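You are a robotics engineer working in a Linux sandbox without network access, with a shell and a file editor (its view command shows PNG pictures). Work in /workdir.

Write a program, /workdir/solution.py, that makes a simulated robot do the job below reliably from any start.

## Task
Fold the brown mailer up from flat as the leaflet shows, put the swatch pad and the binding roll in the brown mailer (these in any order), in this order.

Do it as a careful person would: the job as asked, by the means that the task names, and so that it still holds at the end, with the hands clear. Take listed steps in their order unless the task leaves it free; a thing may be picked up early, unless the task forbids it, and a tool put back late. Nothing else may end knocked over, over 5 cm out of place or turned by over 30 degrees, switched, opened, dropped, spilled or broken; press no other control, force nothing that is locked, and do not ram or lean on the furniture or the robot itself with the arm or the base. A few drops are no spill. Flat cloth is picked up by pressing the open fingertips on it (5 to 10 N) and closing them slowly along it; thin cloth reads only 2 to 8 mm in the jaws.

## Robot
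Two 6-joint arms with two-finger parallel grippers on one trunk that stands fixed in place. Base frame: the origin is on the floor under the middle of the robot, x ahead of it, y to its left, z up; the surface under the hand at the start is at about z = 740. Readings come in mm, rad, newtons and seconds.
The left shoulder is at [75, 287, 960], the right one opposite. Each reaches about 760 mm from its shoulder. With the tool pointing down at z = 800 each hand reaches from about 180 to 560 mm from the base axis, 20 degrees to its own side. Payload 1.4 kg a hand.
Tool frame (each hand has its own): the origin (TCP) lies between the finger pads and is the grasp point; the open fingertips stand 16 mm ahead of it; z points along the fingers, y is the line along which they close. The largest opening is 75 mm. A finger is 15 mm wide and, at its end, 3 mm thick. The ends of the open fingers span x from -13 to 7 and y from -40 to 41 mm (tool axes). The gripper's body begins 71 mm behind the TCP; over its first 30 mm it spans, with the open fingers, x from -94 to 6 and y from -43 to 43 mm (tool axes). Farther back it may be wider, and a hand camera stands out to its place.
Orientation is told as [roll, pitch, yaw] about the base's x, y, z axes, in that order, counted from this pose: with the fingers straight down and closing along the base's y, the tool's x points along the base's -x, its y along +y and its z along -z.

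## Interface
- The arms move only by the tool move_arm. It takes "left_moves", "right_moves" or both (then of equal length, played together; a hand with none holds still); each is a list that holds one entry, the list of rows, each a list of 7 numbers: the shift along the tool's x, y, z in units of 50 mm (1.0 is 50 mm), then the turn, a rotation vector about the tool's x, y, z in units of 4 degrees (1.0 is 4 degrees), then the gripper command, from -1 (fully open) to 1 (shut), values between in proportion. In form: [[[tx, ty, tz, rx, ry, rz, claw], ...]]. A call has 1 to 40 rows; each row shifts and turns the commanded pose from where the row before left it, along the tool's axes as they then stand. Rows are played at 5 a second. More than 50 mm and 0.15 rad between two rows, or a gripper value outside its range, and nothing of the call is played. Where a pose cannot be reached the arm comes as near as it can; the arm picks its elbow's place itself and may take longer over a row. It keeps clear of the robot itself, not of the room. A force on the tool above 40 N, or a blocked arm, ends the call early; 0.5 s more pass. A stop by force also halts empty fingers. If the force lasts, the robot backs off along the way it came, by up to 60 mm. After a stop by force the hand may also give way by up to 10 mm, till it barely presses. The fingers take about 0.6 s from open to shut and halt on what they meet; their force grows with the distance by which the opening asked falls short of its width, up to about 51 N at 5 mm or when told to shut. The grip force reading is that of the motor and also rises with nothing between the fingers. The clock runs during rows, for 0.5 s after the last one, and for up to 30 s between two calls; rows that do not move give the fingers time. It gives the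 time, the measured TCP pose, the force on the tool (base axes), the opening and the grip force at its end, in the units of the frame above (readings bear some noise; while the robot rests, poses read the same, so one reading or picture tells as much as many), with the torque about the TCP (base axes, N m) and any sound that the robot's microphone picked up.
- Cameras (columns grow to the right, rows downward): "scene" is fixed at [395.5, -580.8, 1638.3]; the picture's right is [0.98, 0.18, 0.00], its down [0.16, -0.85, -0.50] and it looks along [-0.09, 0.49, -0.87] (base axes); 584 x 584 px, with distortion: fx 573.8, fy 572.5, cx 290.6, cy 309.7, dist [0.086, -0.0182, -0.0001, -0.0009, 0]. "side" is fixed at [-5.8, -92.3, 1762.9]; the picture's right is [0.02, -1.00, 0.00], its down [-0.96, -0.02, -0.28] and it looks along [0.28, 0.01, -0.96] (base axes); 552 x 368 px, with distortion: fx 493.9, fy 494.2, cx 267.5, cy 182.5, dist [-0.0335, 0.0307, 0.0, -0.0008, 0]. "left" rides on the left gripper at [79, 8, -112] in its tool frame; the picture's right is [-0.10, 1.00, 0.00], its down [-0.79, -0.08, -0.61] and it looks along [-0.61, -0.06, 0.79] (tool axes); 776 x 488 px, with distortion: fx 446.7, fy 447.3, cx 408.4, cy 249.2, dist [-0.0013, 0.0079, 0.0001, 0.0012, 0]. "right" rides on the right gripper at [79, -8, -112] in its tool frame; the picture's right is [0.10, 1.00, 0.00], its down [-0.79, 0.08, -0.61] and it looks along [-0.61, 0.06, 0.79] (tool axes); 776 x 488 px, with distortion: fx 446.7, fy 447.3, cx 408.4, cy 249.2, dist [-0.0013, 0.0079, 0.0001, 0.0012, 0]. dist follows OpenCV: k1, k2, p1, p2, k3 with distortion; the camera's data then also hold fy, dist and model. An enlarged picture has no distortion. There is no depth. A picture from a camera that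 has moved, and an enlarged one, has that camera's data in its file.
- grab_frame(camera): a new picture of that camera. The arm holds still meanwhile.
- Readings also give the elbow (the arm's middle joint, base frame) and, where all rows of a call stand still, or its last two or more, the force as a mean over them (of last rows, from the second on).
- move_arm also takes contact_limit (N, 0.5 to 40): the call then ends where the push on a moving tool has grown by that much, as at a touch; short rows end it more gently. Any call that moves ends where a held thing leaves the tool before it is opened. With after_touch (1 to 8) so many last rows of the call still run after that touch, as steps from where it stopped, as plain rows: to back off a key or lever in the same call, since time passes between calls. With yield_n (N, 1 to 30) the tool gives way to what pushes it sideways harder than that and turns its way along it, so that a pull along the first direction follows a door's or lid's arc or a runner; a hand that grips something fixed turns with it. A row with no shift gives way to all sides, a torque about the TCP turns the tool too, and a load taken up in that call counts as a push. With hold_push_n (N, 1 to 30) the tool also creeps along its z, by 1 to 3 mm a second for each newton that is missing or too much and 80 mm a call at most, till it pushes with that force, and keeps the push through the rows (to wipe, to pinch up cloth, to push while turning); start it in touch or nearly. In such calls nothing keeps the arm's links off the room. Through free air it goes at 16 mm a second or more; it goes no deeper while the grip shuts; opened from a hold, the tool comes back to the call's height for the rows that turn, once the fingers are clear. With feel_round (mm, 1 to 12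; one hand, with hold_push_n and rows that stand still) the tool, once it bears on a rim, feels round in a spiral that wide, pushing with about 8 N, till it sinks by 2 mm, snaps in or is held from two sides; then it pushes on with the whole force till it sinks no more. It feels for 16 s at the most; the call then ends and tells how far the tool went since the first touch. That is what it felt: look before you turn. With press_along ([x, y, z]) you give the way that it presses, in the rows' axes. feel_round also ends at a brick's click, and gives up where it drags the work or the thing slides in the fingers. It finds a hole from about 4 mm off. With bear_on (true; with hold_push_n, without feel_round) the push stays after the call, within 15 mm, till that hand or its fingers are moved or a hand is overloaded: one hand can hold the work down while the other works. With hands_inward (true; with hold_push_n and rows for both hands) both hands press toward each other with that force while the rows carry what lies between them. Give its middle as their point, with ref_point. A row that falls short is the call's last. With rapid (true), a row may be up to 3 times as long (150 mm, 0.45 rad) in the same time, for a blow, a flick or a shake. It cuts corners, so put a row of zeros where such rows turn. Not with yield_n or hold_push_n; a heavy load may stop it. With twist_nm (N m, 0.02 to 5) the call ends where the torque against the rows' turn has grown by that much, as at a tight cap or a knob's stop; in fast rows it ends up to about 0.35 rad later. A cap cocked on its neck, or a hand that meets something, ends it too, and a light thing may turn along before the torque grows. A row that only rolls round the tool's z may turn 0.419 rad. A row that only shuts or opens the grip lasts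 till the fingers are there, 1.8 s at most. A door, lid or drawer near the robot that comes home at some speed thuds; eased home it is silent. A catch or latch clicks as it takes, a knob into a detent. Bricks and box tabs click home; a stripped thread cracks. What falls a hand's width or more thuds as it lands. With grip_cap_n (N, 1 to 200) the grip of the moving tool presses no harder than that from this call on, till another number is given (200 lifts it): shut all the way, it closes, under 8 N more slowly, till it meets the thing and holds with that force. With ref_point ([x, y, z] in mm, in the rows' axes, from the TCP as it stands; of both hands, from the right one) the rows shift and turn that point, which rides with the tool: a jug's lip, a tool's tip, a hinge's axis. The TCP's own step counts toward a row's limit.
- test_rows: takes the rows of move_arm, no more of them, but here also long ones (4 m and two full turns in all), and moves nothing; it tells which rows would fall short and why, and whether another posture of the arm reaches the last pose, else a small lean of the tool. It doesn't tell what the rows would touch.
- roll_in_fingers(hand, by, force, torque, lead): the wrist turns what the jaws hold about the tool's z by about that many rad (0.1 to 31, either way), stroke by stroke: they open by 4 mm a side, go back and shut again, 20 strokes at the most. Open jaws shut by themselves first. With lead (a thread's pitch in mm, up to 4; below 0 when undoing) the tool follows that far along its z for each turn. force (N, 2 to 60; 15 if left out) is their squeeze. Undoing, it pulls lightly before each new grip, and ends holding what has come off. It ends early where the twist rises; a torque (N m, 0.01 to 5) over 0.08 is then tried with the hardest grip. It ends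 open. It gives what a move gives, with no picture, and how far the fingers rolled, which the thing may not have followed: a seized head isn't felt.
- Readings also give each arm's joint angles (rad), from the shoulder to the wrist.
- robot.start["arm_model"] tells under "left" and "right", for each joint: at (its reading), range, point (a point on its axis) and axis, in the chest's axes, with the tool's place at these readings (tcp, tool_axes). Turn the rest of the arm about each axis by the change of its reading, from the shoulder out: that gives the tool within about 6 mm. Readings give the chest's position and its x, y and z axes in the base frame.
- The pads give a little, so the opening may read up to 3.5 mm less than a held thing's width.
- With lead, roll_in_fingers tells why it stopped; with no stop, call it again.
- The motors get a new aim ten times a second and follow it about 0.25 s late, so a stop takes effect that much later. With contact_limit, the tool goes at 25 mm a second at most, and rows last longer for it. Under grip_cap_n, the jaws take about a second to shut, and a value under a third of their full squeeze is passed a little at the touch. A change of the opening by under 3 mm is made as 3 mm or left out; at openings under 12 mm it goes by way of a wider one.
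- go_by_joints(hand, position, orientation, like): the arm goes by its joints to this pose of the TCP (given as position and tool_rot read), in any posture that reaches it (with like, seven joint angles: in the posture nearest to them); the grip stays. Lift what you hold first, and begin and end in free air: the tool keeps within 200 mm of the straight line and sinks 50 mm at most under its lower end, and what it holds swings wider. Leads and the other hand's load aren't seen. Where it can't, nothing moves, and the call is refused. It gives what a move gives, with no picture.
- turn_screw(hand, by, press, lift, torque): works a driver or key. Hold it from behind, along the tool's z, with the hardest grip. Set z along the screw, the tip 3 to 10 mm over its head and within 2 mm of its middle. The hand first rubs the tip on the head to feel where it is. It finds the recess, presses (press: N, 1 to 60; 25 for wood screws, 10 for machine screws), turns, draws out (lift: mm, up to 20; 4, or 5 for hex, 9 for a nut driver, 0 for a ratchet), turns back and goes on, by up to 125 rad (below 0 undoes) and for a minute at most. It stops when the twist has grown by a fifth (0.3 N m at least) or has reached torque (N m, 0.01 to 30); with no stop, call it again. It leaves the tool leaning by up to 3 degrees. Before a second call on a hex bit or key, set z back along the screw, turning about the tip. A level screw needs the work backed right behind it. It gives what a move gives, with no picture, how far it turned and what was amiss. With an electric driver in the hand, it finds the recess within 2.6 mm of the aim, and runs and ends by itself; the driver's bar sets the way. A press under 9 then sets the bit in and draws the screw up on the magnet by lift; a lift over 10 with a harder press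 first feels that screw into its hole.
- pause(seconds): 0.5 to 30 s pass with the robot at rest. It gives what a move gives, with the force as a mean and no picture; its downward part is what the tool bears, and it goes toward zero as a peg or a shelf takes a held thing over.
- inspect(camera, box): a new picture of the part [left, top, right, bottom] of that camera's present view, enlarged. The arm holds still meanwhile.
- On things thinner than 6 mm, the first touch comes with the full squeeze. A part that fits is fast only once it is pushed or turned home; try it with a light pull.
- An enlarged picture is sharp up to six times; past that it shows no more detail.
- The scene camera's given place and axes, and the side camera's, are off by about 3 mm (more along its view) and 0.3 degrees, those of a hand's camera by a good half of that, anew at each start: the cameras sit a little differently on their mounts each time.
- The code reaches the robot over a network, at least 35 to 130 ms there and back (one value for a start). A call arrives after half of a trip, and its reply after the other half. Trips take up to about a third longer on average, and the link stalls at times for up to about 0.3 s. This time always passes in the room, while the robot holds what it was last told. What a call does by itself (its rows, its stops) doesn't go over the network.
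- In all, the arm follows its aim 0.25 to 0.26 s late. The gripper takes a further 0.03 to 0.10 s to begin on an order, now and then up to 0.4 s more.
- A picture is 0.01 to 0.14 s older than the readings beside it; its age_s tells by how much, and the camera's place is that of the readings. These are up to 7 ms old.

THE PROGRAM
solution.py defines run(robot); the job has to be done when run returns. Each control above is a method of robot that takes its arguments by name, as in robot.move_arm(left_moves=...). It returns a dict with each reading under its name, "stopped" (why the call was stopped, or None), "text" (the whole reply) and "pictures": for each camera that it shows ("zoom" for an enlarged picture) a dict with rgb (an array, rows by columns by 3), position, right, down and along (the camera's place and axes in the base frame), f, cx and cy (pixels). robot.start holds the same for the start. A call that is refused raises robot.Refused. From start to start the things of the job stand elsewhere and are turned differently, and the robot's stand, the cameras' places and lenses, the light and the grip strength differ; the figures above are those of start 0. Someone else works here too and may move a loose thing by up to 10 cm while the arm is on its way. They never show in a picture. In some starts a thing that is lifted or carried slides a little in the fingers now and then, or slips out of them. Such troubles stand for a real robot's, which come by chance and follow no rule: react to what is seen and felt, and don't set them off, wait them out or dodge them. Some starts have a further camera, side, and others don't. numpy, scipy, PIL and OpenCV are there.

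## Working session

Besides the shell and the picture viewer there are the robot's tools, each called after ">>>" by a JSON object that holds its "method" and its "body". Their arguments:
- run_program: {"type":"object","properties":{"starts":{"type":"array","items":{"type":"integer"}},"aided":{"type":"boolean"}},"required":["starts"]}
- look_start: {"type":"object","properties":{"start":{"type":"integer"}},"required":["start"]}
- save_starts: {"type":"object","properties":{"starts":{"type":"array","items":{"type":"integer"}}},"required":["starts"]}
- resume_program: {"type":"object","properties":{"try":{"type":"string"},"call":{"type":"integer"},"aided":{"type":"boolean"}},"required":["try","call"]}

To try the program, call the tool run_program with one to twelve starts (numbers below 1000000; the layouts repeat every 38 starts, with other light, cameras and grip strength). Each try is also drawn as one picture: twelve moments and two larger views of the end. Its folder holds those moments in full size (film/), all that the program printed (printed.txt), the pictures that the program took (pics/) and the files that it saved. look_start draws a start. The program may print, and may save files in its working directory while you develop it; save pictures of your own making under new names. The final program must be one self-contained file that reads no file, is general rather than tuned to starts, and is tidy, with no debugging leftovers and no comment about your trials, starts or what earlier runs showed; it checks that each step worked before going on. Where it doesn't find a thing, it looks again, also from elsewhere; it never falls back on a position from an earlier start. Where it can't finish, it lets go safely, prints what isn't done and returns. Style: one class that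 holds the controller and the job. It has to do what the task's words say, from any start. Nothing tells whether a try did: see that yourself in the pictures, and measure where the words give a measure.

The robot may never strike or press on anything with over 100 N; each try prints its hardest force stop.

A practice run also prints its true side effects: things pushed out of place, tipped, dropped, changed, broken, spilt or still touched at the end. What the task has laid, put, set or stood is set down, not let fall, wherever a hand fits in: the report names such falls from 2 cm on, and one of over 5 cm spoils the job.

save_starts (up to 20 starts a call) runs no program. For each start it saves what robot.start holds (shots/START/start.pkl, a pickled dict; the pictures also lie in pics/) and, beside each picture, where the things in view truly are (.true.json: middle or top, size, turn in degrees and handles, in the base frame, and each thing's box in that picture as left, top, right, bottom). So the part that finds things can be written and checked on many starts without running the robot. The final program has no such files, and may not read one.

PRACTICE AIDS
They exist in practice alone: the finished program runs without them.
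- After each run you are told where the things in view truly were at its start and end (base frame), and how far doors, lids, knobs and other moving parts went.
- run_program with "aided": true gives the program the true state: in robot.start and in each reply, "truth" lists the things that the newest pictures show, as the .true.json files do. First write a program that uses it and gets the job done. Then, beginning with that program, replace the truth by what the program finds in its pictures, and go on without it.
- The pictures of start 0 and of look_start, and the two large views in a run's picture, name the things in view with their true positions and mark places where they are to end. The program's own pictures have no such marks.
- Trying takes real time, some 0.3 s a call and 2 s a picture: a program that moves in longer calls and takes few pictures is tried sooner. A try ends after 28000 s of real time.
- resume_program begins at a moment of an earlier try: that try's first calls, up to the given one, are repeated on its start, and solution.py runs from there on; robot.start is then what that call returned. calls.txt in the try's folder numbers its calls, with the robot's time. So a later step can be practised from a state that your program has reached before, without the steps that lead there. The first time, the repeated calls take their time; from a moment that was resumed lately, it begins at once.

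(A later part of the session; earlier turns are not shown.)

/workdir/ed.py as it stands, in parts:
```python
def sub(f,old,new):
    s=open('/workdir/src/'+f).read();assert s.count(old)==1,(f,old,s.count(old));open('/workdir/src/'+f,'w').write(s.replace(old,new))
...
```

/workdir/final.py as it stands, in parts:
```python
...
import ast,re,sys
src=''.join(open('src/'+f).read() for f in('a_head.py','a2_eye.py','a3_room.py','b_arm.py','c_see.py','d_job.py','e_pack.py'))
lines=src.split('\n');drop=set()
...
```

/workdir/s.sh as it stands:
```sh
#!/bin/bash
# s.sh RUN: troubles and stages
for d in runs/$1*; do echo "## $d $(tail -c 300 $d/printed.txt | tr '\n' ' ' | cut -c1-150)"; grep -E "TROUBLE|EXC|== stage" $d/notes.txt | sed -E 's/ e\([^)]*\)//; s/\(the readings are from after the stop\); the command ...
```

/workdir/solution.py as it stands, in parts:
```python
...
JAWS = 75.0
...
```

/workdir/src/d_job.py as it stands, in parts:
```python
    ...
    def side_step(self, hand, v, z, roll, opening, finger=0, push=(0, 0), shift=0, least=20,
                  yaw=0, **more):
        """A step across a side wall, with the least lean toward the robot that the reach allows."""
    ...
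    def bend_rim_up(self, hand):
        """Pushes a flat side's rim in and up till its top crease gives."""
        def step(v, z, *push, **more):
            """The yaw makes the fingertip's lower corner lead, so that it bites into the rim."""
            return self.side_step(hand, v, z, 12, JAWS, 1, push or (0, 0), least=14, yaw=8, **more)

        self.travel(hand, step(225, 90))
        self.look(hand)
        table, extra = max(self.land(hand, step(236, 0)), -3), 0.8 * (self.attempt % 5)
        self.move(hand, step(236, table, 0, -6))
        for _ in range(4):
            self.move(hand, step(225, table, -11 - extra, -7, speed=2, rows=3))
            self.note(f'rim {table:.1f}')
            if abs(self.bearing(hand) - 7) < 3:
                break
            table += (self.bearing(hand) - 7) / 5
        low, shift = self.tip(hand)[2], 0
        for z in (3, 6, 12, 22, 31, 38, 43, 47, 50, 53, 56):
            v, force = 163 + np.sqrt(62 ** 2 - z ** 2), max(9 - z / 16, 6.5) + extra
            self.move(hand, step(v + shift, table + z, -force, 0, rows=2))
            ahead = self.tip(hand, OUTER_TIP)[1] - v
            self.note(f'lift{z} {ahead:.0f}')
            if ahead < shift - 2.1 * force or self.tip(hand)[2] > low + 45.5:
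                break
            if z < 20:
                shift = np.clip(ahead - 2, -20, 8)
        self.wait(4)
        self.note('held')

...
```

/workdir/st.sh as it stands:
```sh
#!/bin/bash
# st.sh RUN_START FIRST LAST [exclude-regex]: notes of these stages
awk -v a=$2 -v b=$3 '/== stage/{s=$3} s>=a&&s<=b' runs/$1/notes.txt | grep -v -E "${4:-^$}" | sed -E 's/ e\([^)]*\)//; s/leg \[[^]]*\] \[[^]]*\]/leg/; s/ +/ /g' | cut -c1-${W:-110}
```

```bash
cd /workdir; ./s.sh 159; W=120 ./st.sh 159_start3003 14 14 'saw|leg|true' | head -30; W=120 ./st.sh 159_start3003 19 19 'saw|leg|true' | head -30
```

```text
## runs/159_start3003 
  s14 [1050] left outer not folded
  s15 [1184]  (stopped in row 1 (right hand):  at 40 N ): l(-9,105,26) g26/0 front=88 Li=98 back=88  
  s23 [1522] the swatch pad is not between the fingers: r(101,248,7) g0/30  M[3 4 0] 
  last stage 25 at 1587.6
== stage 14 at 997.7
[999] look0 n141 a0.95 Lo:3/0 Lt:-0/0: l(-71,221,151) F(1,0,-1) g75/0 front=86 Lfe=92 back=90 Rfe=91 Lbe=95 Rbe=90 Lw=7 
[1002] look1 n18 a0.88 : l(-12,189,100) F(-2,0,0) g75/0 M[-2 1 0] 
[1011] rim 4.3: l(-15,200,13) F(0,15,9) g75/2 
[1012] lift3 7: l(-15,195,15) F(0,8,-1) g75/3 
[1013] lift6 7: l(-15,195,18) F(0,8,-1) g75/2 Lo=2 
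[1014] lift12 6: l(-15,194,24) F(0,8,0) g75/2 Lt=3 Li=3 
[1015] lift22 6: l(-16,191,36) F(-1,7,0) g75/2 Lo=4 Lt=7 Li=7 
[1016] lift31 6: l(-16,187,44) F(-1,8,0) g75/2 Lt=11 Li=11 
[1017] lift38 -9: l(-15,167,54) F(-1,1,-1) g75/0 Lo=1 Lt=-1 Li=-1 
[1018] lift43 -12: l(-12,160,60) F(2,0,-1) g75/0 
[1022] held: l(-11,160,60) F(1,1,-1) g75/0 
[1024] free: l(-17,216,60) F(-2,-1,0) g75/0 
[1031] under 5.0: l(-18,181,37) F(1,1,-2) g75/0 
[1033] up196: l(-19,162,44) F(2,0,-1) g75/0 
[1034] up178: l(-18,142,57) F(2,1,-2) g75/0 
[1035] up168: l(-17,130,72) F(1,0,-1) g75/0 
[1037] up152: l(-18,115,88) F(1,0,-1) g75/0 
[1038] up130: l(-19,94,99) F(1,0,0) g75/0 
[1040] up108: l(-19,72,105) F(2,1,0) g75/0 
[1050] look2 n139 a0.93 Lo:3/1 Lt:1/-1: l(-72,221,152) F(2,1,0) g75/0 
[1050] TROUBLE the crease of the left outer panel does not stay folded: l(-72,221,152) F(2,1,0) g75/0 
[1059] look3 n145 a0.87 : l(-64,225,152) F(0,0,0) g75/0 back=88 Rfe=87 M[-4 0 0] 
[1070] hold: r(15,42,0) F(-2,0,12) g50/0 
[1072] hold: r(14,42,-2) F(-3,0,18) g50/0 
[1073] hold: r(11,44,-6) F(-1,0,21) g50/0 
[1074] look4 n139 a0.89 Lo:3/0 Lt:3/-0: l(-73,220,151) F(3,0,0) g75/0 
[1077] look5 n17 a0.68 : l(-12,189,101) F(-2,0,1) g75/0 
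[1086] rim 4.1: l(-15,203,13) F(-1,16,18) g75/2 
[1087] rim 6.2: l(-15,203,13) F(1,14,10) g75/2 
== stage 19 at 1289.7
[1290] look17 n194 a0.97 Ro:0/0 Rt:-1/0: r(-71,222,149) F(2,-1,1) g75/0 
[1294] look18 n36 a0.95 : r(-5,190,99) F(2,0,0) g75/0 
[1305] rim -3.0: r(-9,192,6) F(-3,12,9) g75/0 
[1306] lift3 2: r(-6,191,9) F(-1,9,0) g75/0 
[1307] lift6 2: r(-7,190,11) F(2,7,0) g75/0 
[1308] lift12 2: r(-7,189,17) F(0,8,-1) g75/0 Ro=2 Rt=2 Ri=2 
[1309] lift22 3: r(-8,187,27) F(0,7,0) g75/0 Rt=6 Ri=6 
[1310] lift31 4: r(-8,184,35) F(1,8,0) g75/0 Rt=10 Ri=10 
[1311] lift38 5: r(-8,180,43) F(-1,8,0) g75/0 Rt=14 Ri=14 
[1312] lift43 4: r(-8,175,48) F(-1,6,0) g75/0 Ro=1 Rt=23 Ri=17 
[1313] lift47 4: r(-8,171,52) F(-1,7,2) g75/0 Rt=26 Ri=20 
[1317] held: r(-8,171,52) F(0,6,3) g75/0 
[1319] free: r(-12,216,60) F(0,0,0) g75/0 Rt=10 Ri=7 
[1328] under -3.6: r(-13,182,26) F(-1,1,2) g75/0 
[1330] up196: r(-13,165,32) F(-1,0,-1) g75/0 Ro=5 Rt=15 Ri=11 
[1331] up178: r(-12,146,45) F(0,2,-2) g75/0 Ro=12 Rt=21 Ri=15 
[1332] up168: r(-11,138,58) F(0,3,-2) g75/0 Ro=23 Ri=13 
[1334] up152: r(-11,121,75) F(-1,4,0) g75/0 Ro=44 Rt=16 Ri=10 
[1336] up130: r(-11,98,88) F(-3,3,0) g75/0 Ro=68 Rt=15 
[1337] up108: r(-12,75,94) F(-1,2,1) g75/0 Rfe=89 Ro=87 
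[1347] look19 n195 a0.97 Ro:48/88 Rt:15/12: r(-68,220,149) F(-2,1,0) g75/0 Rt=12 Rbe=90 Ri=9 
```

```bash
cd /workdir && cat > e161.py <<'E'
from ed import *
sub('d_job.py','''        """Pushes a flat side's rim in and up till its top crease gives."""
        def step(v, z, *push, **more):
            """The yaw makes the fingertip's lower corner lead, so that it bites into the rim."""
            return self.side_step(hand, v, z, 12, JAWS, 1, push or (0, 0), least=14, yaw=8, **more)
''','''        """Pushes a flat side's rim in and up till its top crease gives.

        Further attempts push harder and yaw the tool, so that the fingertip's lower corner leads.
        """
        def step(v, z, *push, **more):
            return self.side_step(hand, v, z, 12, JAWS, 1, push or (0, 0), least=14,
                                  yaw=(0, 8, 5)[self.attempt % 3], **more)
''')
E
python3 e161.py && python3 final.py && python3 lint.py solution.py; diff solution.py final_153.py; awk 'length>100' solution.py | wc -l; python3 -c "import ast;ast.parse(open('solution.py').read())"; cp solution.py final_160.py; cp -r src src_160; grep -n "attempt" solution.py | head -30
```

```text
1954 lines; 0 over 100
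unused def run
unused def __init__
undefined set()
undefined attrs set()
1407c1407
<                   yaw=0, **more):
---
>                   **more):
1414c1414
<         return Step(vec(u + shift, v, z + 5.5 * np.sin(np.radians(lean))), tool(yaw, roll, lean),
---
>         return Step(vec(u + shift, v, z + 5.5 * np.sin(np.radians(lean))), tool(0, roll, lean),
1418,1421c1418
<         """Pushes a flat side's rim in and up till its top crease gives.
< 
<         Further attempts push harder and yaw the tool, so that the fingertip's lower corner leads.
<         """
---
>         """Pushes a flat side's rim in and up till its top crease gives."""
1423,1424c1420
<             return self.side_step(hand, v, z, 12, JAWS, 1, push or (0, 0), least=14,
<                                   yaw=(0, 8, 5)[self.attempt % 3], **more)
---
>             return self.side_step(hand, v, z, 12, JAWS, 1, push or (0, 0), least=14, **more)
0
650:        self.attempt = self.clicks = self.caution = self.ease = 0
1420:        Further attempts push harder and yaw the tool, so that the fingertip's lower corner leads.
1424:                                  yaw=(0, 8, 5)[self.attempt % 3], **more)
1428:        table, extra = max(self.land(hand, step(236, 0)), -3), 0.8 * (self.attempt % 5)
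1826:        for attempt in range(5):
1828:            if self.drawback(self.pose) < self.drawback(goal) + 1.2 + attempt:
1864:            handy, detour = self.free_spots(name, self.pose - (60, 230, 0)), 400 * 3 ** attempt
1867:        for attempt in range(6):
1869:            if self.in_box(self.things[name]) and not (slipped and attempt < 3):
1918:    def persist(self, step, attempts=12):
1921:        for self.attempt in range(attempts):
1923:                if self.attempt:
1926:                        self.review(HANDS[self.attempt % 2 == 0])
```

>>> {"method": "run_program", "body": {"starts": [381,412,443,474,505,536,567,598,629,660]}}

```text
start 381: the program ran to its end; ended at 1525 s after 957 calls; force stops 1, the hardest at 40 N; side effects: none; picture: runs/160_start381/film.png
truly, at the start (base frame, mm): brown mailer middle [464.0, 191.0, 741.0], turned -67.0 degrees; swatch pad middle [602.0, -92.0, 752.0], turned 32.0 degrees; brown mailer inside top [468.0, 192.0, 743.0], turned -67.0 degrees; binding roll middle [468.0, -134.0, 756.0], turned 87.0 degrees; brown mailer left front ear middle [329.0, 272.0, 741.0], turned to -0.0 degrees (shut 90.0, open 0.0); brown mailer left outer wall middle [412.0, 312.0, 741.0], turned to 0.0 degrees (shut 90.0, open 0.0); brown mailer left wall top middle [399.0, 342.0, 741.0], turned to 0.0 degrees (shut 90.0, open 0.0); brown mailer front wall middle [379.0, 154.0, 741.0], turned to 0.0 degrees (shut 90.0, open 0.0); brown mailer left inner wall middle [386.0, 371.0, 741.0], turned to 0.0 degrees (shut 90.0, open 0.0); brown mailer left back ear middle [497.0, 345.0, 741.0], turned to 0.0 degrees (shut 90.0, open 0.0); brown mailer back wall middle [550.0, 228.0, 741.0], turned to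 -0.0 degrees (shut 90.0, open 0.0); tray middle [489.0, -335.0, 767.0], turned -90.0 degrees; brown mailer right front ear middle [431.0, 36.0, 741.0], turned to -0.0 degrees (shut 90.0, open 0.0); brown mailer right outer wall middle [517.0, 69.0, 741.0], turned to 0.0 degrees (shut 90.0, open 0.0); brown mailer left lid wing middle [590.0, 369.0, 741.0], turned to 0.0 degrees (shut 90.0, open 0.0); brown mailer lid middle [634.0, 264.0, 741.0], turned to -0.0 degrees (shut 90.0, open 0.0)
truly, at the end (base frame, mm): brown mailer middle [448.0, 129.0, 741.0], turned -75.0 degrees; swatch pad middle [457.0, 99.0, 755.0], turned 13.0 degrees; brown mailer inside top [452.0, 130.0, 743.0], turned -75.0 degrees; binding roll middle [436.0, 170.0, 759.0], turned -93.0 degrees; brown mailer right wall top middle [474.0, 32.0, 800.0], turned to 86.4 degrees (shut 90.0, open 0.0); brown mailer right lid wing middle [540.0, 36.0, 864.0], turned to -0.7 degrees (shut 90.0, open 0.0); brown mailer right front ear middle [439.0, 23.0, 770.0], turned to 89.6 degrees (shut 90.0, open 0.0); brown mailer right outer wall middle [475.0, 29.0, 771.0], turned to 89.5 degrees (shut 90.0, open 0.0); brown mailer right inner wall middle [473.0, 36.0, 771.0], turned to 92.9 degrees (shut 90.0, open 0.0); brown mailer right back ear middle [508.0, 42.0, 770.0], turned to 89.6 degrees (shut 90.0, open 0.0); brown mailer lid middle [511.0, 146.0, 862.0], turned to -0.0 degrees (shut 90.0, open 0.0); brown mailer front wall middle [386.0, 113.0, 770.0], turned to 89.4 degrees (shut 90.0, open 0.0); brown mailer tuck flap middle [512.0, 146.0, 950.0], turned to 0.0 degrees (shut 90.0, open 0.0); brown mailer back wall middle [510.0, 146.0, 771.0], turned to 89.5 degrees (shut 90.0, open 0.0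); brown mailer left lid wing middle [480.0, 255.0, 864.0], turned to 6.2 degrees (shut 90.0, open 0.0); brown mailer left wall top middle [422.0, 226.0, 799.0], turned to 92.3 degrees (shut 90.0, open 0.0)
truly, parts that move: brown mailer left front ear turns from 90 (shut) to 0 (open) degrees: -0 at the start, -22.8 to 159 on the way, 89.6 at the end; brown mailer left outer wall turns from 90 (shut) to 0 (open) degrees: 0 at the start, 0 to 93 on the way, 89.5 at the end; brown mailer left wall top turns from 90 (shut) to 0 (open) degrees: 0 at the start, -11.1 to 98.2 on the way, 92.3 at the end; brown mailer front wall turns from 90 (shut) to 0 (open) degrees: 0 at the start, 0 to 144.4 on the way, 89.4 at the end; brown mailer left inner wall turns from 90 (shut) to 0 (open) degrees: 0 at the start, -9.7 to 112.2 on the way, 87 at the end; brown mailer left back ear turns from 90 (shut) to 0 (open) degrees: 0 at the start, -64.1 to 157 on the way, 89.6 at the end; brown mailer back wall turns from 90 (shut) to 0 (open) degrees: -0 at the start, -1 to 156.4 on the way, 89.5 at the end; brown mailer right front ear turns from 90 (shut) to 0 (open) degrees: -0 at the start, -22.8 to 151.8 on the way, 89.6 at the end

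start 412: the program ran to its end; ended at 1302 s after 788 calls; force stops 0; side effects: none; picture: runs/160_start412/film.png
truly, at the start (base frame, mm): brown mailer middle [431.0, 223.0, 741.0], turned -82.0 degrees; swatch pad middle [384.0, -93.0, 752.0], turned -40.0 degrees; brown mailer inside top [435.0, 224.0, 743.0], turned -82.0 degrees; binding roll middle [534.0, -68.0, 756.0], turned 36.0 degrees; brown mailer front wall middle [339.0, 210.0, 741.0], turned to 0.0 degrees (shut 90.0, open 0.0); brown mailer left front ear middle [321.0, 337.0, 741.0], turned to -0.0 degrees (shut 90.0, open 0.0); brown mailer left outer wall middle [411.0, 354.0, 741.0], turned to 0.0 degrees (shut 90.0, open 0.0); tray middle [439.0, -285.0, 767.0], turned -90.0 degrees; brown mailer left wall top middle [407.0, 386.0, 741.0], turned to 0.0 degrees (shut 90.0, open 0.0); brown mailer right front ear middle [359.0, 83.0, 741.0], turned to -0.0 degrees (shut 90.0, open 0.0); brown mailer left inner wall middle [402.0, 418.0, 741.0], turned to 0.0 degrees (shut 90.0, open 0.0); brown mailer right outer wall middle [450.0, 92.0, 741.0], turned to 0.0 degrees (shut 90.0, open 0.0); brown mailer back wall middle [523.0, 237.0, 741.0], turned to -0.0 degrees (shut 90.0, open 0.0); brown mailer left back ear middle [503.0, 364.0, 741.0], turned to 0.0 degrees (shut 90.0, open 0.0); brown mailer right wall top middle [455.0, 60.0, 741.0], turned to 0.0 degrees (shut 90.0, open 0.0); cloth middle [430.0, -629.0, 741.0], its own corners [[295.0, -442.0, 741.0], [296.0, -802.0, 742.0], [556.0, -811.0, 741.0], [556.0, -451.0, 741.0]], 100% lying open
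truly, at the end (base frame, mm): brown mailer middle [442.0, 159.0, 741.0], turned -77.0 degrees; swatch pad middle [451.0, 128.0, 755.0], turned 13.0 degrees; brown mailer inside top [446.0, 160.0, 743.0], turned -77.0 degrees; binding roll middle [430.0, 199.0, 759.0], turned -162.0 degrees; brown mailer right lid wing middle [534.0, 64.0, 864.0], turned to -2.0 degrees (shut 90.0, open 0.0); brown mailer right wall top middle [465.0, 61.0, 800.0], turned to 85.8 degrees (shut 90.0, open 0.0); brown mailer right outer wall middle [466.0, 58.0, 771.0], turned to 89.5 degrees (shut 90.0, open 0.0); brown mailer right front ear middle [430.0, 53.0, 770.0], turned to 89.6 degrees (shut 90.0, open 0.0); brown mailer right inner wall middle [464.0, 65.0, 771.0], turned to 93.5 degrees (shut 90.0, open 0.0); brown mailer right back ear middle [500.0, 69.0, 769.0], turned to 89.6 degrees (shut 90.0, open 0.0); brown mailer lid middle [507.0, 174.0, 862.0], turned to -1.9 degrees (shut 90.0, open 0.0); brown mailer tuck flap middle [511.0, 175.0, 950.0], turned to -0.0 degrees (shut 90.0, open 0.0); brown mailer front wall middle [380.0, 144.0, 770.0], turned to 89.3 degrees (shut 90.0, open 0.0); brown mailer back wall middle [505.0, 173.0, 771.0], turned to 89.7 degrees (shut 90.0, open 0.0); brown mailer left lid wing middle [480.0, 284.0, 864.0], turned to 3.3 degrees (shut 90.0, open 0.0); brown mailer left wall top middle [420.0, 256.0, 800.0], turned to 86.5 degrees (shut 90.0, open 0.0)
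truly, parts that move: brown mailer front wall turns from 90 (shut) to 0 (open) degrees: 0 at the start, 0 to 144.6 on the way, 89.3 at the end; brown mailer left front ear turns from 90 (shut) to 0 (open) degrees: -0 at the start, -23.3 to 160.1 on the way, 89.6 at the end; brown mailer left outer wall turns from 90 (shut) to 0 (open) degrees: 0 at the start, -0.1 to 92.5 on the way, 89.5 at the end; brown mailer left wall top turns from 90 (shut) to 0 (open) degrees: 0 at the start, -12 to 98.3 on the way, 86.5 at the end; brown mailer right front ear turns from 90 (shut) to 0 (open) degrees: -0 at the start, -23.3 to 153.3 on the way, 89.6 at the end; brown mailer left inner wall turns from 90 (shut) to 0 (open) degrees: 0 at the start, -9.5 to 111.1 on the way, 92.7 at the end; brown mailer right outer wall turns from 90 (shut) to 0 (open) degrees: 0 at the start, 0 to 91 on the way, 89.5 at the end; brown mailer back wall turns from 90 (shut) to 0 (open) degrees: -0 at the start, -0.2 to 155.4 on the way, 89.7 at the end

start 443: the program ran to its end; ended at 1969 s after 1307 calls; force stops 1, the hardest at 40 N; side effects: none; picture: runs/160_start443/film.png
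truly, at the start (base frame, mm): brown mailer middle [410.0, 125.0, 741.0], turned -78.0 degrees; swatch pad middle [557.0, -105.0, 752.0], turned 164.0 degrees; brown mailer inside top [414.0, 126.0, 743.0], turned -78.0 degrees; binding roll middle [386.0, -208.0, 756.0], turned 56.0 degrees; tray middle [439.0, -385.0, 767.0], turned -90.0 degrees; brown mailer front wall middle [320.0, 105.0, 741.0], turned to 0.0 degrees (shut 90.0, open 0.0); brown mailer left front ear middle [293.0, 231.0, 741.0], turned to 0.0 degrees (shut 90.0, open 0.0); brown mailer left outer wall middle [382.0, 254.0, 741.0], turned to 0.0 degrees (shut 90.0, open 0.0); brown mailer left wall top middle [375.0, 286.0, 741.0], turned to 0.0 degrees (shut 90.0, open 0.0); cloth middle [430.0, -729.0, 741.0], its own corners [[295.0, -542.0, 741.0], [296.0, -902.0, 742.0], [556.0, -911.0, 741.0], [555.0, -551.0, 741.0]], 100% lying open; green tag middle [605.0, -570.0, 780.0], turned -90.0 degrees; brown mailer right front ear middle [348.0, -20.0, 741.0], turned to -0.0 degrees (shut 90.0, open 0.0); brown mailer left inner wall middle [368.0, 317.0, 741.0], turned to 0.0 degrees (shut 90.0, open 0.0); brown mailer back wall middle [501.0, 145.0, 741.0], turned to 0.0 degrees (shut 90.0, open 0.0); brown mailer right outer wall middle [439.0, -5.0, 741.0], turned to 0.0 degrees (shut 90.0, open 0.0); brown mailer left back ear middle [472.0, 270.0, 741.0], turned to 0.0 degrees (shut 90.0, open 0.0)
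truly, at the end (base frame, mm): brown mailer middle [413.0, 110.0, 741.0], turned -80.0 degrees; swatch pad middle [554.0, -159.0, 752.0], turned -119.0 degrees; brown mailer inside top [417.0, 111.0, 743.0], turned -80.0 degrees; binding roll middle [386.0, -208.0, 756.0], turned 56.0 degrees; brown mailer left wall top middle [389.0, 246.0, 791.0], turned to 34.2 degrees (shut 90.0, open 0.0); brown mailer left inner wall middle [393.0, 220.0, 804.0], turned to 73.5 degrees (shut 90.0, open 0.0); brown mailer right lid wing middle [505.0, 11.0, 863.0], turned to 0.0 degrees (shut 90.0, open 0.0); brown mailer right inner wall middle [446.0, -84.0, 742.0], turned to -0.0 degrees (shut 90.0, open 0.0); brown mailer right front ear middle [393.0, 4.0, 771.0], turned to 86.3 degrees (shut 90.0, open 0.0); brown mailer left lid wing middle [463.0, 234.0, 863.0], turned to 8.8 degrees (shut 90.0, open 0.0); brown mailer right wall top middle [441.0, -52.0, 742.0], turned to -0.0 degrees (shut 90.0, open 0.0); brown mailer left front ear middle [359.0, 202.0, 771.0], turned to 90.5 degrees (shut 90.0, open 0.0); brown mailer left outer wall middle [392.0, 229.0, 765.0], turned to 53.2 degrees (shut 90.0, open 0.0); brown mailer right outer wall middle [435.0, -20.0, 742.0], turned to 0.0 degrees (shut 90.0, open 0.0); brown mailer right back ear middle [467.0, 18.0, 772.0], turned to 88.4 degrees (shut 90.0, open 0.0); brown mailer left back ear middle [433.0, 213.0, 772.0], turned to 94.0 degrees (shut 90.0, open 0.0)
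truly, parts that move: brown mailer front wall turns from 90 (shut) to 0 (open) degrees: 0 at the start, 0 to 146.9 on the way, 86.1 at the end; brown mailer left front ear turns from 90 (shut) to 0 (open) degrees: 0 at the start, -27.9 to 156 on the way, 90.5 at the end; brown mailer left outer wall turns from 90 (shut) to 0 (open) degrees: 0 at the start, 0 to 92.9 on the way, 53.2 at the end; brown mailer left wall top turns from 90 (shut) to 0 (open) degrees: 0 at the start, -0.5 to 63.4 on the way, 34.2 at the end; brown mailer right front ear turns from 90 (shut) to 0 (open) degrees: -0 at the start, -27.9 to 150.5 on the way, 86.3 at the end; brown mailer left inner wall turns from 90 (shut) to 0 (open) degrees: 0 at the start, -0.8 to 122.7 on the way, 73.5 at the end; brown mailer back wall turns from 90 (shut) to 0 (open) degrees: 0 at the start, -0.1 to 149.8 on the way, 85.2 at the end; brown mailer right outer wall turns from 90 (shut) to 0 (open) degrees: 0 at the start, 0 to 0.4 on the way, 0 at the end
Stopped: the tabs of the left side do not click home. Not done: locking the left side; making room for the right side; checking the right back ear; checking the right front ear; raising the right side; locking the right side; bringing the box into reach; packing the binding roll; packing the swatch pad; checking the contents.

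start 474: the program ran to its end; ended at 1214 s after 749 calls; force stops 0; side effects: none; picture: runs/160_start474/film.png
truly, at the start (base frame, mm): brown mailer middle [275.0, 106.0, 741.0], turned -92.0 degrees; swatch pad middle [390.0, -148.0, 752.0], turned -125.0 degrees; brown mailer inside top [279.0, 106.0, 743.0], turned -92.0 degrees; binding roll middle [200.0, -192.0, 756.0], turned -61.0 degrees; brown mailer right inner wall middle [268.0, -90.0, 741.0], turned to 0.0 degrees (shut 90.0, open 0.0); brown mailer right wall top middle [269.0, -58.0, 741.0], turned to 0.0 degrees (shut 90.0, open 0.0); brown mailer right back ear middle [362.0, -26.0, 741.0], turned to 0.0 degrees (shut 90.0, open 0.0); brown mailer back wall middle [369.0, 103.0, 741.0], turned to -0.0 degrees (shut 90.0, open 0.0); leaflet middle [568.0, -263.0, 873.0], turned -92.0 degrees; brown mailer right outer wall middle [270.0, -26.0, 741.0], turned to 0.0 degrees (shut 90.0, open 0.0); brown mailer left outer wall middle [281.0, 239.0, 741.0], turned to 0.0 degrees (shut 90.0, open 0.0); brown mailer right lid wing middle [457.0, -15.0, 741.0], turned to 0.0 degrees (shut 90.0, open 0.0); brown mailer left back ear middle [372.0, 231.0, 741.0], turned to 0.0 degrees (shut 90.0, open 0.0); brown mailer front wall middle [183.0, 110.0, 741.0], turned to 0.0 degrees (shut 90.0, open 0.0); brown mailer lid middle [460.0, 99.0, 741.0], turned to -0.0 degrees (shut 90.0, open 0.0); brown mailer left wall top middle [282.0, 271.0, 741.0], turned to 0.0 degrees (shut 90.0, open 0.0)
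truly, at the end (base frame, mm): brown mailer middle [408.0, 115.0, 741.0], turned -87.0 degrees; swatch pad middle [411.0, 84.0, 755.0], turned -178.0 degrees; brown mailer inside top [412.0, 115.0, 743.0], turned -87.0 degrees; binding roll middle [405.0, 160.0, 759.0], turned 33.0 degrees; brown mailer right lid wing middle [477.0, 4.0, 864.0], turned to 0.1 degrees (shut 90.0, open 0.0); brown mailer right wall top middle [412.0, 14.0, 799.0], turned to 92.6 degrees (shut 90.0, open 0.0); brown mailer right outer wall middle [412.0, 11.0, 771.0], turned to 89.5 degrees (shut 90.0, open 0.0); brown mailer right inner wall middle [412.0, 18.0, 771.0], turned to 86.7 degrees (shut 90.0, open 0.0); brown mailer right back ear middle [448.0, 16.0, 770.0], turned to 89.6 degrees (shut 90.0, open 0.0); brown mailer tuck flap middle [473.0, 117.0, 950.0], turned to -0.0 degrees (shut 90.0, open 0.0); brown mailer lid middle [472.0, 117.0, 862.0], turned to 0.4 degrees (shut 90.0, open 0.0); brown mailer front wall middle [343.0, 112.0, 770.0], turned to 89.3 degrees (shut 90.0, open 0.0); brown mailer left lid wing middle [467.0, 231.0, 864.0], turned to 0.7 degrees (shut 90.0, open 0.0); brown mailer back wall middle [472.0, 117.0, 771.0], turned to 89.4 degrees (shut 90.0, open 0.0); brown mailer left wall top middle [403.0, 215.0, 800.0], turned to 81.4 degrees (shut 90.0, open 0.0); brown mailer left front ear middle [367.0, 213.0, 770.0], turned to 89.6 degrees (shut 90.0, open 0.0)
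truly, parts that move: brown mailer right inner wall turns from 90 (shut) to 0 (open) degrees: 0 at the start, -0.1 to 111.3 on the way, 86.7 at the end; brown mailer right wall top turns from 90 (shut) to 0 (open) degrees: 0 at the start, 0 to 99.6 on the way, 92.6 at the end; brown mailer right back ear turns from 90 (shut) to 0 (open) degrees: 0 at the start, -51.8 to 150.5 on the way, 89.6 at the end; brown mailer back wall turns from 90 (shut) to 0 (open) degrees: -0 at the start, -0.1 to 152.7 on the way, 89.4 at the end; brown mailer right outer wall turns from 90 (shut) to 0 (open) degrees: 0 at the start, 0 to 90.8 on the way, 89.5 at the end; brown mailer left outer wall turns from 90 (shut) to 0 (open) degrees: 0 at the start, -0.1 to 91 on the way, 89.6 at the end; brown mailer right lid wing turns from 90 (shut) to 0 (open) degrees: 0 at the start, 0 to 0.1 on the way, 0.1 at the end; brown mailer left back ear turns from 90 (shut) to 0 (open) degrees: 0 at the start, -51.8 to 154.9 on the way, 89.6 at the end

start 505: the program ran to its end; ended at 1411 s after 878 calls; force stops 1, the hardest at 40 N; side effects: none; picture: runs/160_start505/film.png
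truly, at the start (base frame, mm): brown mailer middle [285.0, 270.0, 741.0], turned -93.0 degrees; swatch pad middle [414.0, 10.0, 752.0], turned 32.0 degrees; brown mailer inside top [289.0, 269.0, 743.0], turned -93.0 degrees; binding roll middle [278.0, -19.0, 756.0], turned -172.0 degrees; brown mailer front wall middle [192.0, 275.0, 741.0], turned to 0.0 degrees (shut 90.0, open 0.0); brown mailer left outer wall middle [292.0, 402.0, 741.0], turned to 0.0 degrees (shut 90.0, open 0.0); brown mailer left front ear middle [200.0, 403.0, 741.0], turned to -0.0 degrees (shut 90.0, open 0.0); brown mailer back wall middle [378.0, 264.0, 741.0], turned to -0.0 degrees (shut 90.0, open 0.0); brown mailer left wall top middle [294.0, 434.0, 741.0], turned to 0.0 degrees (shut 90.0, open 0.0); tray middle [339.0, -235.0, 767.0], turned -90.0 degrees; brown mailer left back ear middle [383.0, 393.0, 741.0], turned to 0.0 degrees (shut 90.0, open 0.0); brown mailer right outer wall middle [277.0, 137.0, 741.0], turned to 0.0 degrees (shut 90.0, open 0.0); brown mailer right front ear middle [186.0, 146.0, 741.0], turned to -0.0 degrees (shut 90.0, open 0.0); brown mailer left inner wall middle [295.0, 466.0, 741.0], turned to 0.0 degrees (shut 90.0, open 0.0); green tag middle [505.0, -420.0, 780.0], turned -90.0 degrees; brown mailer right wall top middle [276.0, 105.0, 741.0], turned to 0.0 degrees (shut 90.0, open 0.0)
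truly, at the end (base frame, mm): brown mailer middle [433.0, 130.0, 741.0], turned -82.0 degrees; swatch pad middle [435.0, 98.0, 755.0], turned 8.0 degrees; brown mailer inside top [437.0, 130.0, 743.0], turned -82.0 degrees; binding roll middle [425.0, 171.0, 759.0], turned -91.0 degrees; brown mailer right lid wing middle [514.0, 27.0, 864.0], turned to 0.1 degrees (shut 90.0, open 0.0); brown mailer right wall top middle [448.0, 31.0, 800.0], turned to 89.6 degrees (shut 90.0, open 0.0); brown mailer right outer wall middle [448.0, 27.0, 771.0], turned to 89.5 degrees (shut 90.0, open 0.0); brown mailer right inner wall middle [447.0, 34.0, 771.0], turned to 89.7 degrees (shut 90.0, open 0.0); brown mailer right back ear middle [483.0, 36.0, 769.0], turned to 89.6 degrees (shut 90.0, open 0.0); brown mailer lid middle [497.0, 139.0, 862.0], turned to -0.1 degrees (shut 90.0, open 0.0); brown mailer tuck flap middle [497.0, 139.0, 950.0], turned to -0.0 degrees (shut 90.0, open 0.0); leaflet middle [629.0, -142.0, 873.0], turned -87.0 degrees; brown mailer front wall middle [370.0, 120.0, 770.0], turned to 89.4 degrees (shut 90.0, open 0.0); brown mailer back wall middle [497.0, 139.0, 771.0], turned to 89.8 degrees (shut 90.0, open 0.0); brown mailer left lid wing middle [479.0, 251.0, 864.0], turned to 4.3 degrees (shut 90.0, open 0.0); tray middle [339.0, -235.0, 767.0], turned -90.0 degrees
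truly, parts that move: brown mailer front wall turns from 90 (shut) to 0 (open) degrees: 0 at the start, -0.2 to 148 on the way, 89.4 at the end; brown mailer left outer wall turns from 90 (shut) to 0 (open) degrees: 0 at the start, -0.1 to 91.1 on the way, 89.5 at the end; brown mailer left front ear turns from 90 (shut) to 0 (open) degrees: -0 at the start, -32.9 to 155.9 on the way, 89.6 at the end; brown mailer back wall turns from 90 (shut) to 0 (open) degrees: -0 at the start, -0.1 to 151.3 on the way, 89.8 at the end; brown mailer left wall top turns from 90 (shut) to 0 (open) degrees: 0 at the start, 0 to 99 on the way, 86.4 at the end; brown mailer left back ear turns from 90 (shut) to 0 (open) degrees: 0 at the start, -46.6 to 154.5 on the way, 89.6 at the end; brown mailer right outer wall turns from 90 (shut) to 0 (open) degrees: 0 at the start, 0 to 90.9 on the way, 89.5 at the end; brown mailer right front ear turns from 90 (shut) to 0 (open) degrees: -0 at the start, -32.9 to 151 on the way, 89.6 at the end

start 536: the program ran to its end; ended at 1952 s after 1145 calls; force stops 3, the hardest at 40 N; side effects: none; picture: runs/160_start536/film.png
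truly, at the start (base frame, mm): brown mailer middle [436.0, 159.0, 741.0], turned -85.0 degrees; swatch pad middle [369.0, -126.0, 752.0], turned 169.0 degrees; brown mailer inside top [440.0, 160.0, 743.0], turned -85.0 degrees; binding roll middle [261.0, -79.0, 756.0], turned 38.0 degrees; brown mailer right front ear middle [357.0, 23.0, 741.0], turned to -0.0 degrees (shut 90.0, open 0.0); brown mailer right inner wall middle [455.0, -37.0, 741.0], turned to 0.0 degrees (shut 90.0, open 0.0); brown mailer right wall top middle [452.0, -5.0, 741.0], turned to 0.0 degrees (shut 90.0, open 0.0); brown mailer left front ear middle [333.0, 278.0, 741.0], turned to -0.0 degrees (shut 90.0, open 0.0); brown mailer right outer wall middle [449.0, 27.0, 741.0], turned to 0.0 degrees (shut 90.0, open 0.0); brown mailer front wall middle [344.0, 150.0, 741.0], turned to 0.0 degrees (shut 90.0, open 0.0); brown mailer left outer wall middle [424.0, 291.0, 741.0], turned to 0.0 degrees (shut 90.0, open 0.0); brown mailer left wall top middle [421.0, 323.0, 741.0], turned to 0.0 degrees (shut 90.0, open 0.0); brown mailer left inner wall middle [418.0, 355.0, 741.0], turned to 0.0 degrees (shut 90.0, open 0.0); tray middle [389.0, -335.0, 767.0], turned -90.0 degrees; brown mailer right back ear middle [540.0, 40.0, 741.0], turned to 0.0 degrees (shut 90.0, open 0.0); brown mailer left back ear middle [515.0, 296.0, 741.0], turned to 0.0 degrees (shut 90.0, open 0.0)
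truly, at the end (base frame, mm): brown mailer middle [446.0, 129.0, 741.0], turned -75.0 degrees; swatch pad middle [456.0, 97.0, 755.0], turned -164.0 degrees; brown mailer inside top [450.0, 130.0, 743.0], turned -75.0 degrees; binding roll middle [433.0, 172.0, 759.0], turned 8.0 degrees; brown mailer right lid wing middle [540.0, 37.0, 864.0], turned to -0.7 degrees (shut 90.0, open 0.0); brown mailer right wall top middle [472.0, 33.0, 799.0], turned to 91.6 degrees (shut 90.0, open 0.0); brown mailer right front ear middle [438.0, 24.0, 769.0], turned to 89.6 degrees (shut 90.0, open 0.0); brown mailer right outer wall middle [473.0, 29.0, 771.0], turned to 89.5 degrees (shut 90.0, open 0.0); brown mailer right inner wall middle [471.0, 36.0, 771.0], turned to 87.7 degrees (shut 90.0, open 0.0); brown mailer right back ear middle [506.0, 42.0, 769.0], turned to 89.6 degrees (shut 90.0, open 0.0); brown mailer lid middle [510.0, 147.0, 862.0], turned to -1.2 degrees (shut 90.0, open 0.0); brown mailer front wall middle [384.0, 113.0, 770.0], turned to 90.4 degrees (shut 90.0, open 0.0); brown mailer tuck flap middle [512.0, 147.0, 950.0], turned to 0.0 degrees (shut 90.0, open 0.0); brown mailer left lid wing middle [478.0, 255.0, 864.0], turned to 6.1 degrees (shut 90.0, open 0.0); brown mailer back wall middle [508.0, 146.0, 771.0], turned to 89.6 degrees (shut 90.0, open 0.0); leaflet middle [665.0, -217.0, 873.0], turned -90.0 degrees
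truly, parts that move: brown mailer right front ear turns from 90 (shut) to 0 (open) degrees: -0 at the start, -21.5 to 154 on the way, 89.6 at the end; brown mailer right inner wall turns from 90 (shut) to 0 (open) degrees: 0 at the start, -0.1 to 107 on the way, 87.7 at the end; brown mailer right wall top turns from 90 (shut) to 0 (open) degrees: 0 at the start, -0.2 to 100 on the way, 91.6 at the end; brown mailer left front ear turns from 90 (shut) to 0 (open) degrees: -0 at the start, -21.5 to 165.6 on the way, 89.6 at the end; brown mailer right outer wall turns from 90 (shut) to 0 (open) degrees: 0 at the start, -0.2 to 90.6 on the way, 89.5 at the end; brown mailer front wall turns from 90 (shut) to 0 (open) degrees: 0 at the start, -0.9 to 144 on the way, 90.4 at the end; brown mailer left outer wall turns from 90 (shut) to 0 (open) degrees: 0 at the start, -0.1 to 91.4 on the way, 89.5 at the end; brown mailer left wall top turns from 90 (shut) to 0 (open) degrees: 0 at the start, -0.2 to 97.8 on the way, 92.2 at the end

start 567: the program ran to its end; ended at 1258 s after 767 calls; force stops 1, the hardest at 40 N; side effects: none; picture: runs/160_start567/film.png
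truly, at the start (base frame, mm): brown mailer middle [397.0, 164.0, 741.0], turned -110.0 degrees; swatch pad middle [499.0, -118.0, 752.0], turned -173.0 degrees; brown mailer inside top [401.0, 162.0, 743.0], turned -110.0 degrees; binding roll middle [378.0, -111.0, 756.0], turned 120.0 degrees; brown mailer front wall middle [310.0, 195.0, 741.0], turned to 0.0 degrees (shut 90.0, open 0.0); brown mailer right front ear middle [267.0, 75.0, 741.0], turned to -0.0 degrees (shut 90.0, open 0.0); tray middle [389.0, -335.0, 767.0], turned -90.0 degrees; brown mailer right outer wall middle [352.0, 39.0, 741.0], turned to 0.0 degrees (shut 90.0, open 0.0); brown mailer left front ear middle [355.0, 316.0, 741.0], turned to 0.0 degrees (shut 90.0, open 0.0); brown mailer right wall top middle [340.0, 9.0, 741.0], turned to 0.0 degrees (shut 90.0, open 0.0); brown mailer right inner wall middle [329.0, -21.0, 741.0], turned to 0.0 degrees (shut 90.0, open 0.0); brown mailer left outer wall middle [443.0, 288.0, 741.0], turned to 0.0 degrees (shut 90.0, open 0.0); brown mailer back wall middle [485.0, 131.0, 741.0], turned to 0.0 degrees (shut 90.0, open 0.0); brown mailer right back ear middle [439.0, 11.0, 741.0], turned to 0.0 degrees (shut 90.0, open 0.0); brown mailer left wall top middle [454.0, 318.0, 741.0], turned to 0.0 degrees (shut 90.0, open 0.0); green tag middle [555.0, -520.0, 780.0], turned -90.0 degrees
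truly, at the end (base frame, mm): brown mailer middle [438.0, 136.0, 741.0], turned -80.0 degrees; swatch pad middle [441.0, 108.0, 755.0], turned -166.0 degrees; brown mailer inside top [442.0, 137.0, 743.0], turned -80.0 degrees; binding roll middle [431.0, 180.0, 759.0], turned -155.0 degrees; brown mailer right lid wing middle [521.0, 35.0, 864.0], turned to 0.1 degrees (shut 90.0, open 0.0); brown mailer right wall top middle [455.0, 38.0, 800.0], turned to 88.7 degrees (shut 90.0, open 0.0); brown mailer right outer wall middle [455.0, 34.0, 771.0], turned to 89.5 degrees (shut 90.0, open 0.0); brown mailer right front ear middle [419.0, 32.0, 770.0], turned to 89.6 degrees (shut 90.0, open 0.0); brown mailer right inner wall middle [454.0, 41.0, 771.0], turned to 90.6 degrees (shut 90.0, open 0.0); brown mailer right back ear middle [490.0, 44.0, 769.0], turned to 89.6 degrees (shut 90.0, open 0.0); brown mailer lid middle [502.0, 147.0, 862.0], turned to -0.0 degrees (shut 90.0, open 0.0); brown mailer tuck flap middle [503.0, 147.0, 950.0], turned to -0.0 degrees (shut 90.0, open 0.0); brown mailer front wall middle [374.0, 126.0, 770.0], turned to 89.4 degrees (shut 90.0, open 0.0); brown mailer back wall middle [501.0, 147.0, 771.0], turned to 89.5 degrees (shut 90.0, open 0.0); brown mailer left lid wing middle [481.0, 259.0, 864.0], turned to 5.4 degrees (shut 90.0, open 0.0); brown mailer left wall top middle [421.0, 235.0, 800.0], turned to 80.5 degrees (shut 90.0, open 0.0)
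truly, parts that move: brown mailer front wall turns from 90 (shut) to 0 (open) degrees: 0 at the start, -0.2 to 147 on the way, 89.4 at the end; brown mailer right front ear turns from 90 (shut) to 0 (open) degrees: -0 at the start, -28.3 to 150.1 on the way, 89.6 at the end; brown mailer right outer wall turns from 90 (shut) to 0 (open) degrees: 0 at the start, 0 to 90.6 on the way, 89.5 at the end; brown mailer left front ear turns from 90 (shut) to 0 (open) degrees: 0 at the start, -28.3 to 155.4 on the way, 89.6 at the end; brown mailer right wall top turns from 90 (shut) to 0 (open) degrees: 0 at the start, -0.1 to 99.8 on the way, 88.7 at the end; brown mailer right inner wall turns from 90 (shut) to 0 (open) degrees: 0 at the start, -0.1 to 110.1 on the way, 90.6 at the end; brown mailer left outer wall turns from 90 (shut) to 0 (open) degrees: 0 at the start, 0 to 91.3 on the way, 89.6 at the end; brown mailer back wall turns from 90 (shut) to 0 (open) degrees: 0 at the start, -0.1 to 151.8 on the way, 89.5 at the end

start 598: the program ran to its end; ended at 1325 s after 760 calls; force stops 1, the hardest at 40 N; side effects: none; picture: runs/160_start598/film.png
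truly, at the start (base frame, mm): brown mailer middle [342.0, 189.0, 741.0], turned -65.0 degrees; swatch pad middle [400.0, -65.0, 752.0], turned 21.0 degrees; brown mailer inside top [345.0, 190.0, 743.0], turned -65.0 degrees; binding roll middle [240.0, -64.0, 756.0], turned -55.0 degrees; green tag middle [455.0, -520.0, 780.0], turned -90.0 degrees; brown mailer left outer wall middle [285.0, 309.0, 741.0], turned to 0.0 degrees (shut 90.0, open 0.0); red tag middle [515.0, -520.0, 780.0], turned -90.0 degrees; brown mailer front wall middle [258.0, 149.0, 741.0], turned to 0.0 degrees (shut 90.0, open 0.0); brown mailer back wall middle [426.0, 228.0, 741.0], turned to -0.0 degrees (shut 90.0, open 0.0); brown mailer left wall top middle [271.0, 338.0, 741.0], turned to 0.0 degrees (shut 90.0, open 0.0); tray middle [289.0, -335.0, 767.0], turned -90.0 degrees; brown mailer left front ear middle [204.0, 266.0, 741.0], turned to -0.0 degrees (shut 90.0, open 0.0); brown mailer left back ear middle [370.0, 344.0, 741.0], turned to 0.0 degrees (shut 90.0, open 0.0); brown mailer left inner wall middle [258.0, 367.0, 741.0], turned to 0.0 degrees (shut 90.0, open 0.0); brown mailer right outer wall middle [398.0, 69.0, 741.0], turned to 0.0 degrees (shut 90.0, open 0.0); brown mailer lid middle [509.0, 267.0, 741.0], turned to -0.0 degrees (shut 90.0, open 0.0)
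truly, at the end (base frame, mm): brown mailer middle [404.0, 135.0, 741.0], turned -81.0 degrees; swatch pad middle [411.0, 102.0, 755.0], turned 9.0 degrees; brown mailer inside top [408.0, 136.0, 743.0], turned -81.0 degrees; binding roll middle [388.0, 177.0, 759.0], turned -92.0 degrees; brown mailer right lid wing middle [489.0, 34.0, 864.0], turned to 0.0 degrees (shut 90.0, open 0.0); brown mailer right wall top middle [421.0, 37.0, 800.0], turned to 80.5 degrees (shut 90.0, open 0.0); brown mailer right outer wall middle [421.0, 33.0, 771.0], turned to 89.6 degrees (shut 90.0, open 0.0); brown mailer right front ear middle [385.0, 31.0, 770.0], turned to 89.6 degrees (shut 90.0, open 0.0); brown mailer right inner wall middle [420.0, 40.0, 772.0], turned to 98.7 degrees (shut 90.0, open 0.0); brown mailer right back ear middle [456.0, 42.0, 770.0], turned to 89.6 degrees (shut 90.0, open 0.0); brown mailer tuck flap middle [475.0, 147.0, 950.0], turned to 0.0 degrees (shut 90.0, open 0.0); brown mailer lid middle [471.0, 146.0, 862.0], turned to -1.5 degrees (shut 90.0, open 0.0); brown mailer front wall middle [341.0, 125.0, 770.0], turned to 89.1 degrees (shut 90.0, open 0.0); brown mailer left lid wing middle [452.0, 258.0, 864.0], turned to 1.6 degrees (shut 90.0, open 0.0); brown mailer back wall middle [468.0, 146.0, 771.0], turned to 89.1 degrees (shut 90.0, open 0.0); brown mailer left wall top middle [388.0, 234.0, 799.0], turned to 93.8 degrees (shut 90.0, open 0.0)
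truly, parts that move: brown mailer left outer wall turns from 90 (shut) to 0 (open) degrees: 0 at the start, -0.1 to 91.1 on the way, 89.5 at the end; brown mailer front wall turns from 90 (shut) to 0 (open) degrees: 0 at the start, 0 to 146.8 on the way, 89.1 at the end; brown mailer back wall turns from 90 (shut) to 0 (open) degrees: -0 at the start, -0.1 to 152.9 on the way, 89.1 at the end; brown mailer left wall top turns from 90 (shut) to 0 (open) degrees: 0 at the start, 0 to 99.4 on the way, 93.8 at the end; brown mailer left front ear turns from 90 (shut) to 0 (open) degrees: -0 at the start, -27.9 to 157.3 on the way, 89.6 at the end; brown mailer left back ear turns from 90 (shut) to 0 (open) degrees: 0 at the start, -52.5 to 155.3 on the way, 89.6 at the end; brown mailer left inner wall turns from 90 (shut) to 0 (open) degrees: 0 at the start, -0.1 to 106 on the way, 85.4 at the end; brown mailer right outer wall turns from 90 (shut) to 0 (open) degrees: 0 at the start, 0 to 90.7 on the way, 89.6 at the end

start 629: the program ran to its end; ended at 1404 s after 883 calls; force stops 0; side effects: none; picture: runs/160_start629/film.png
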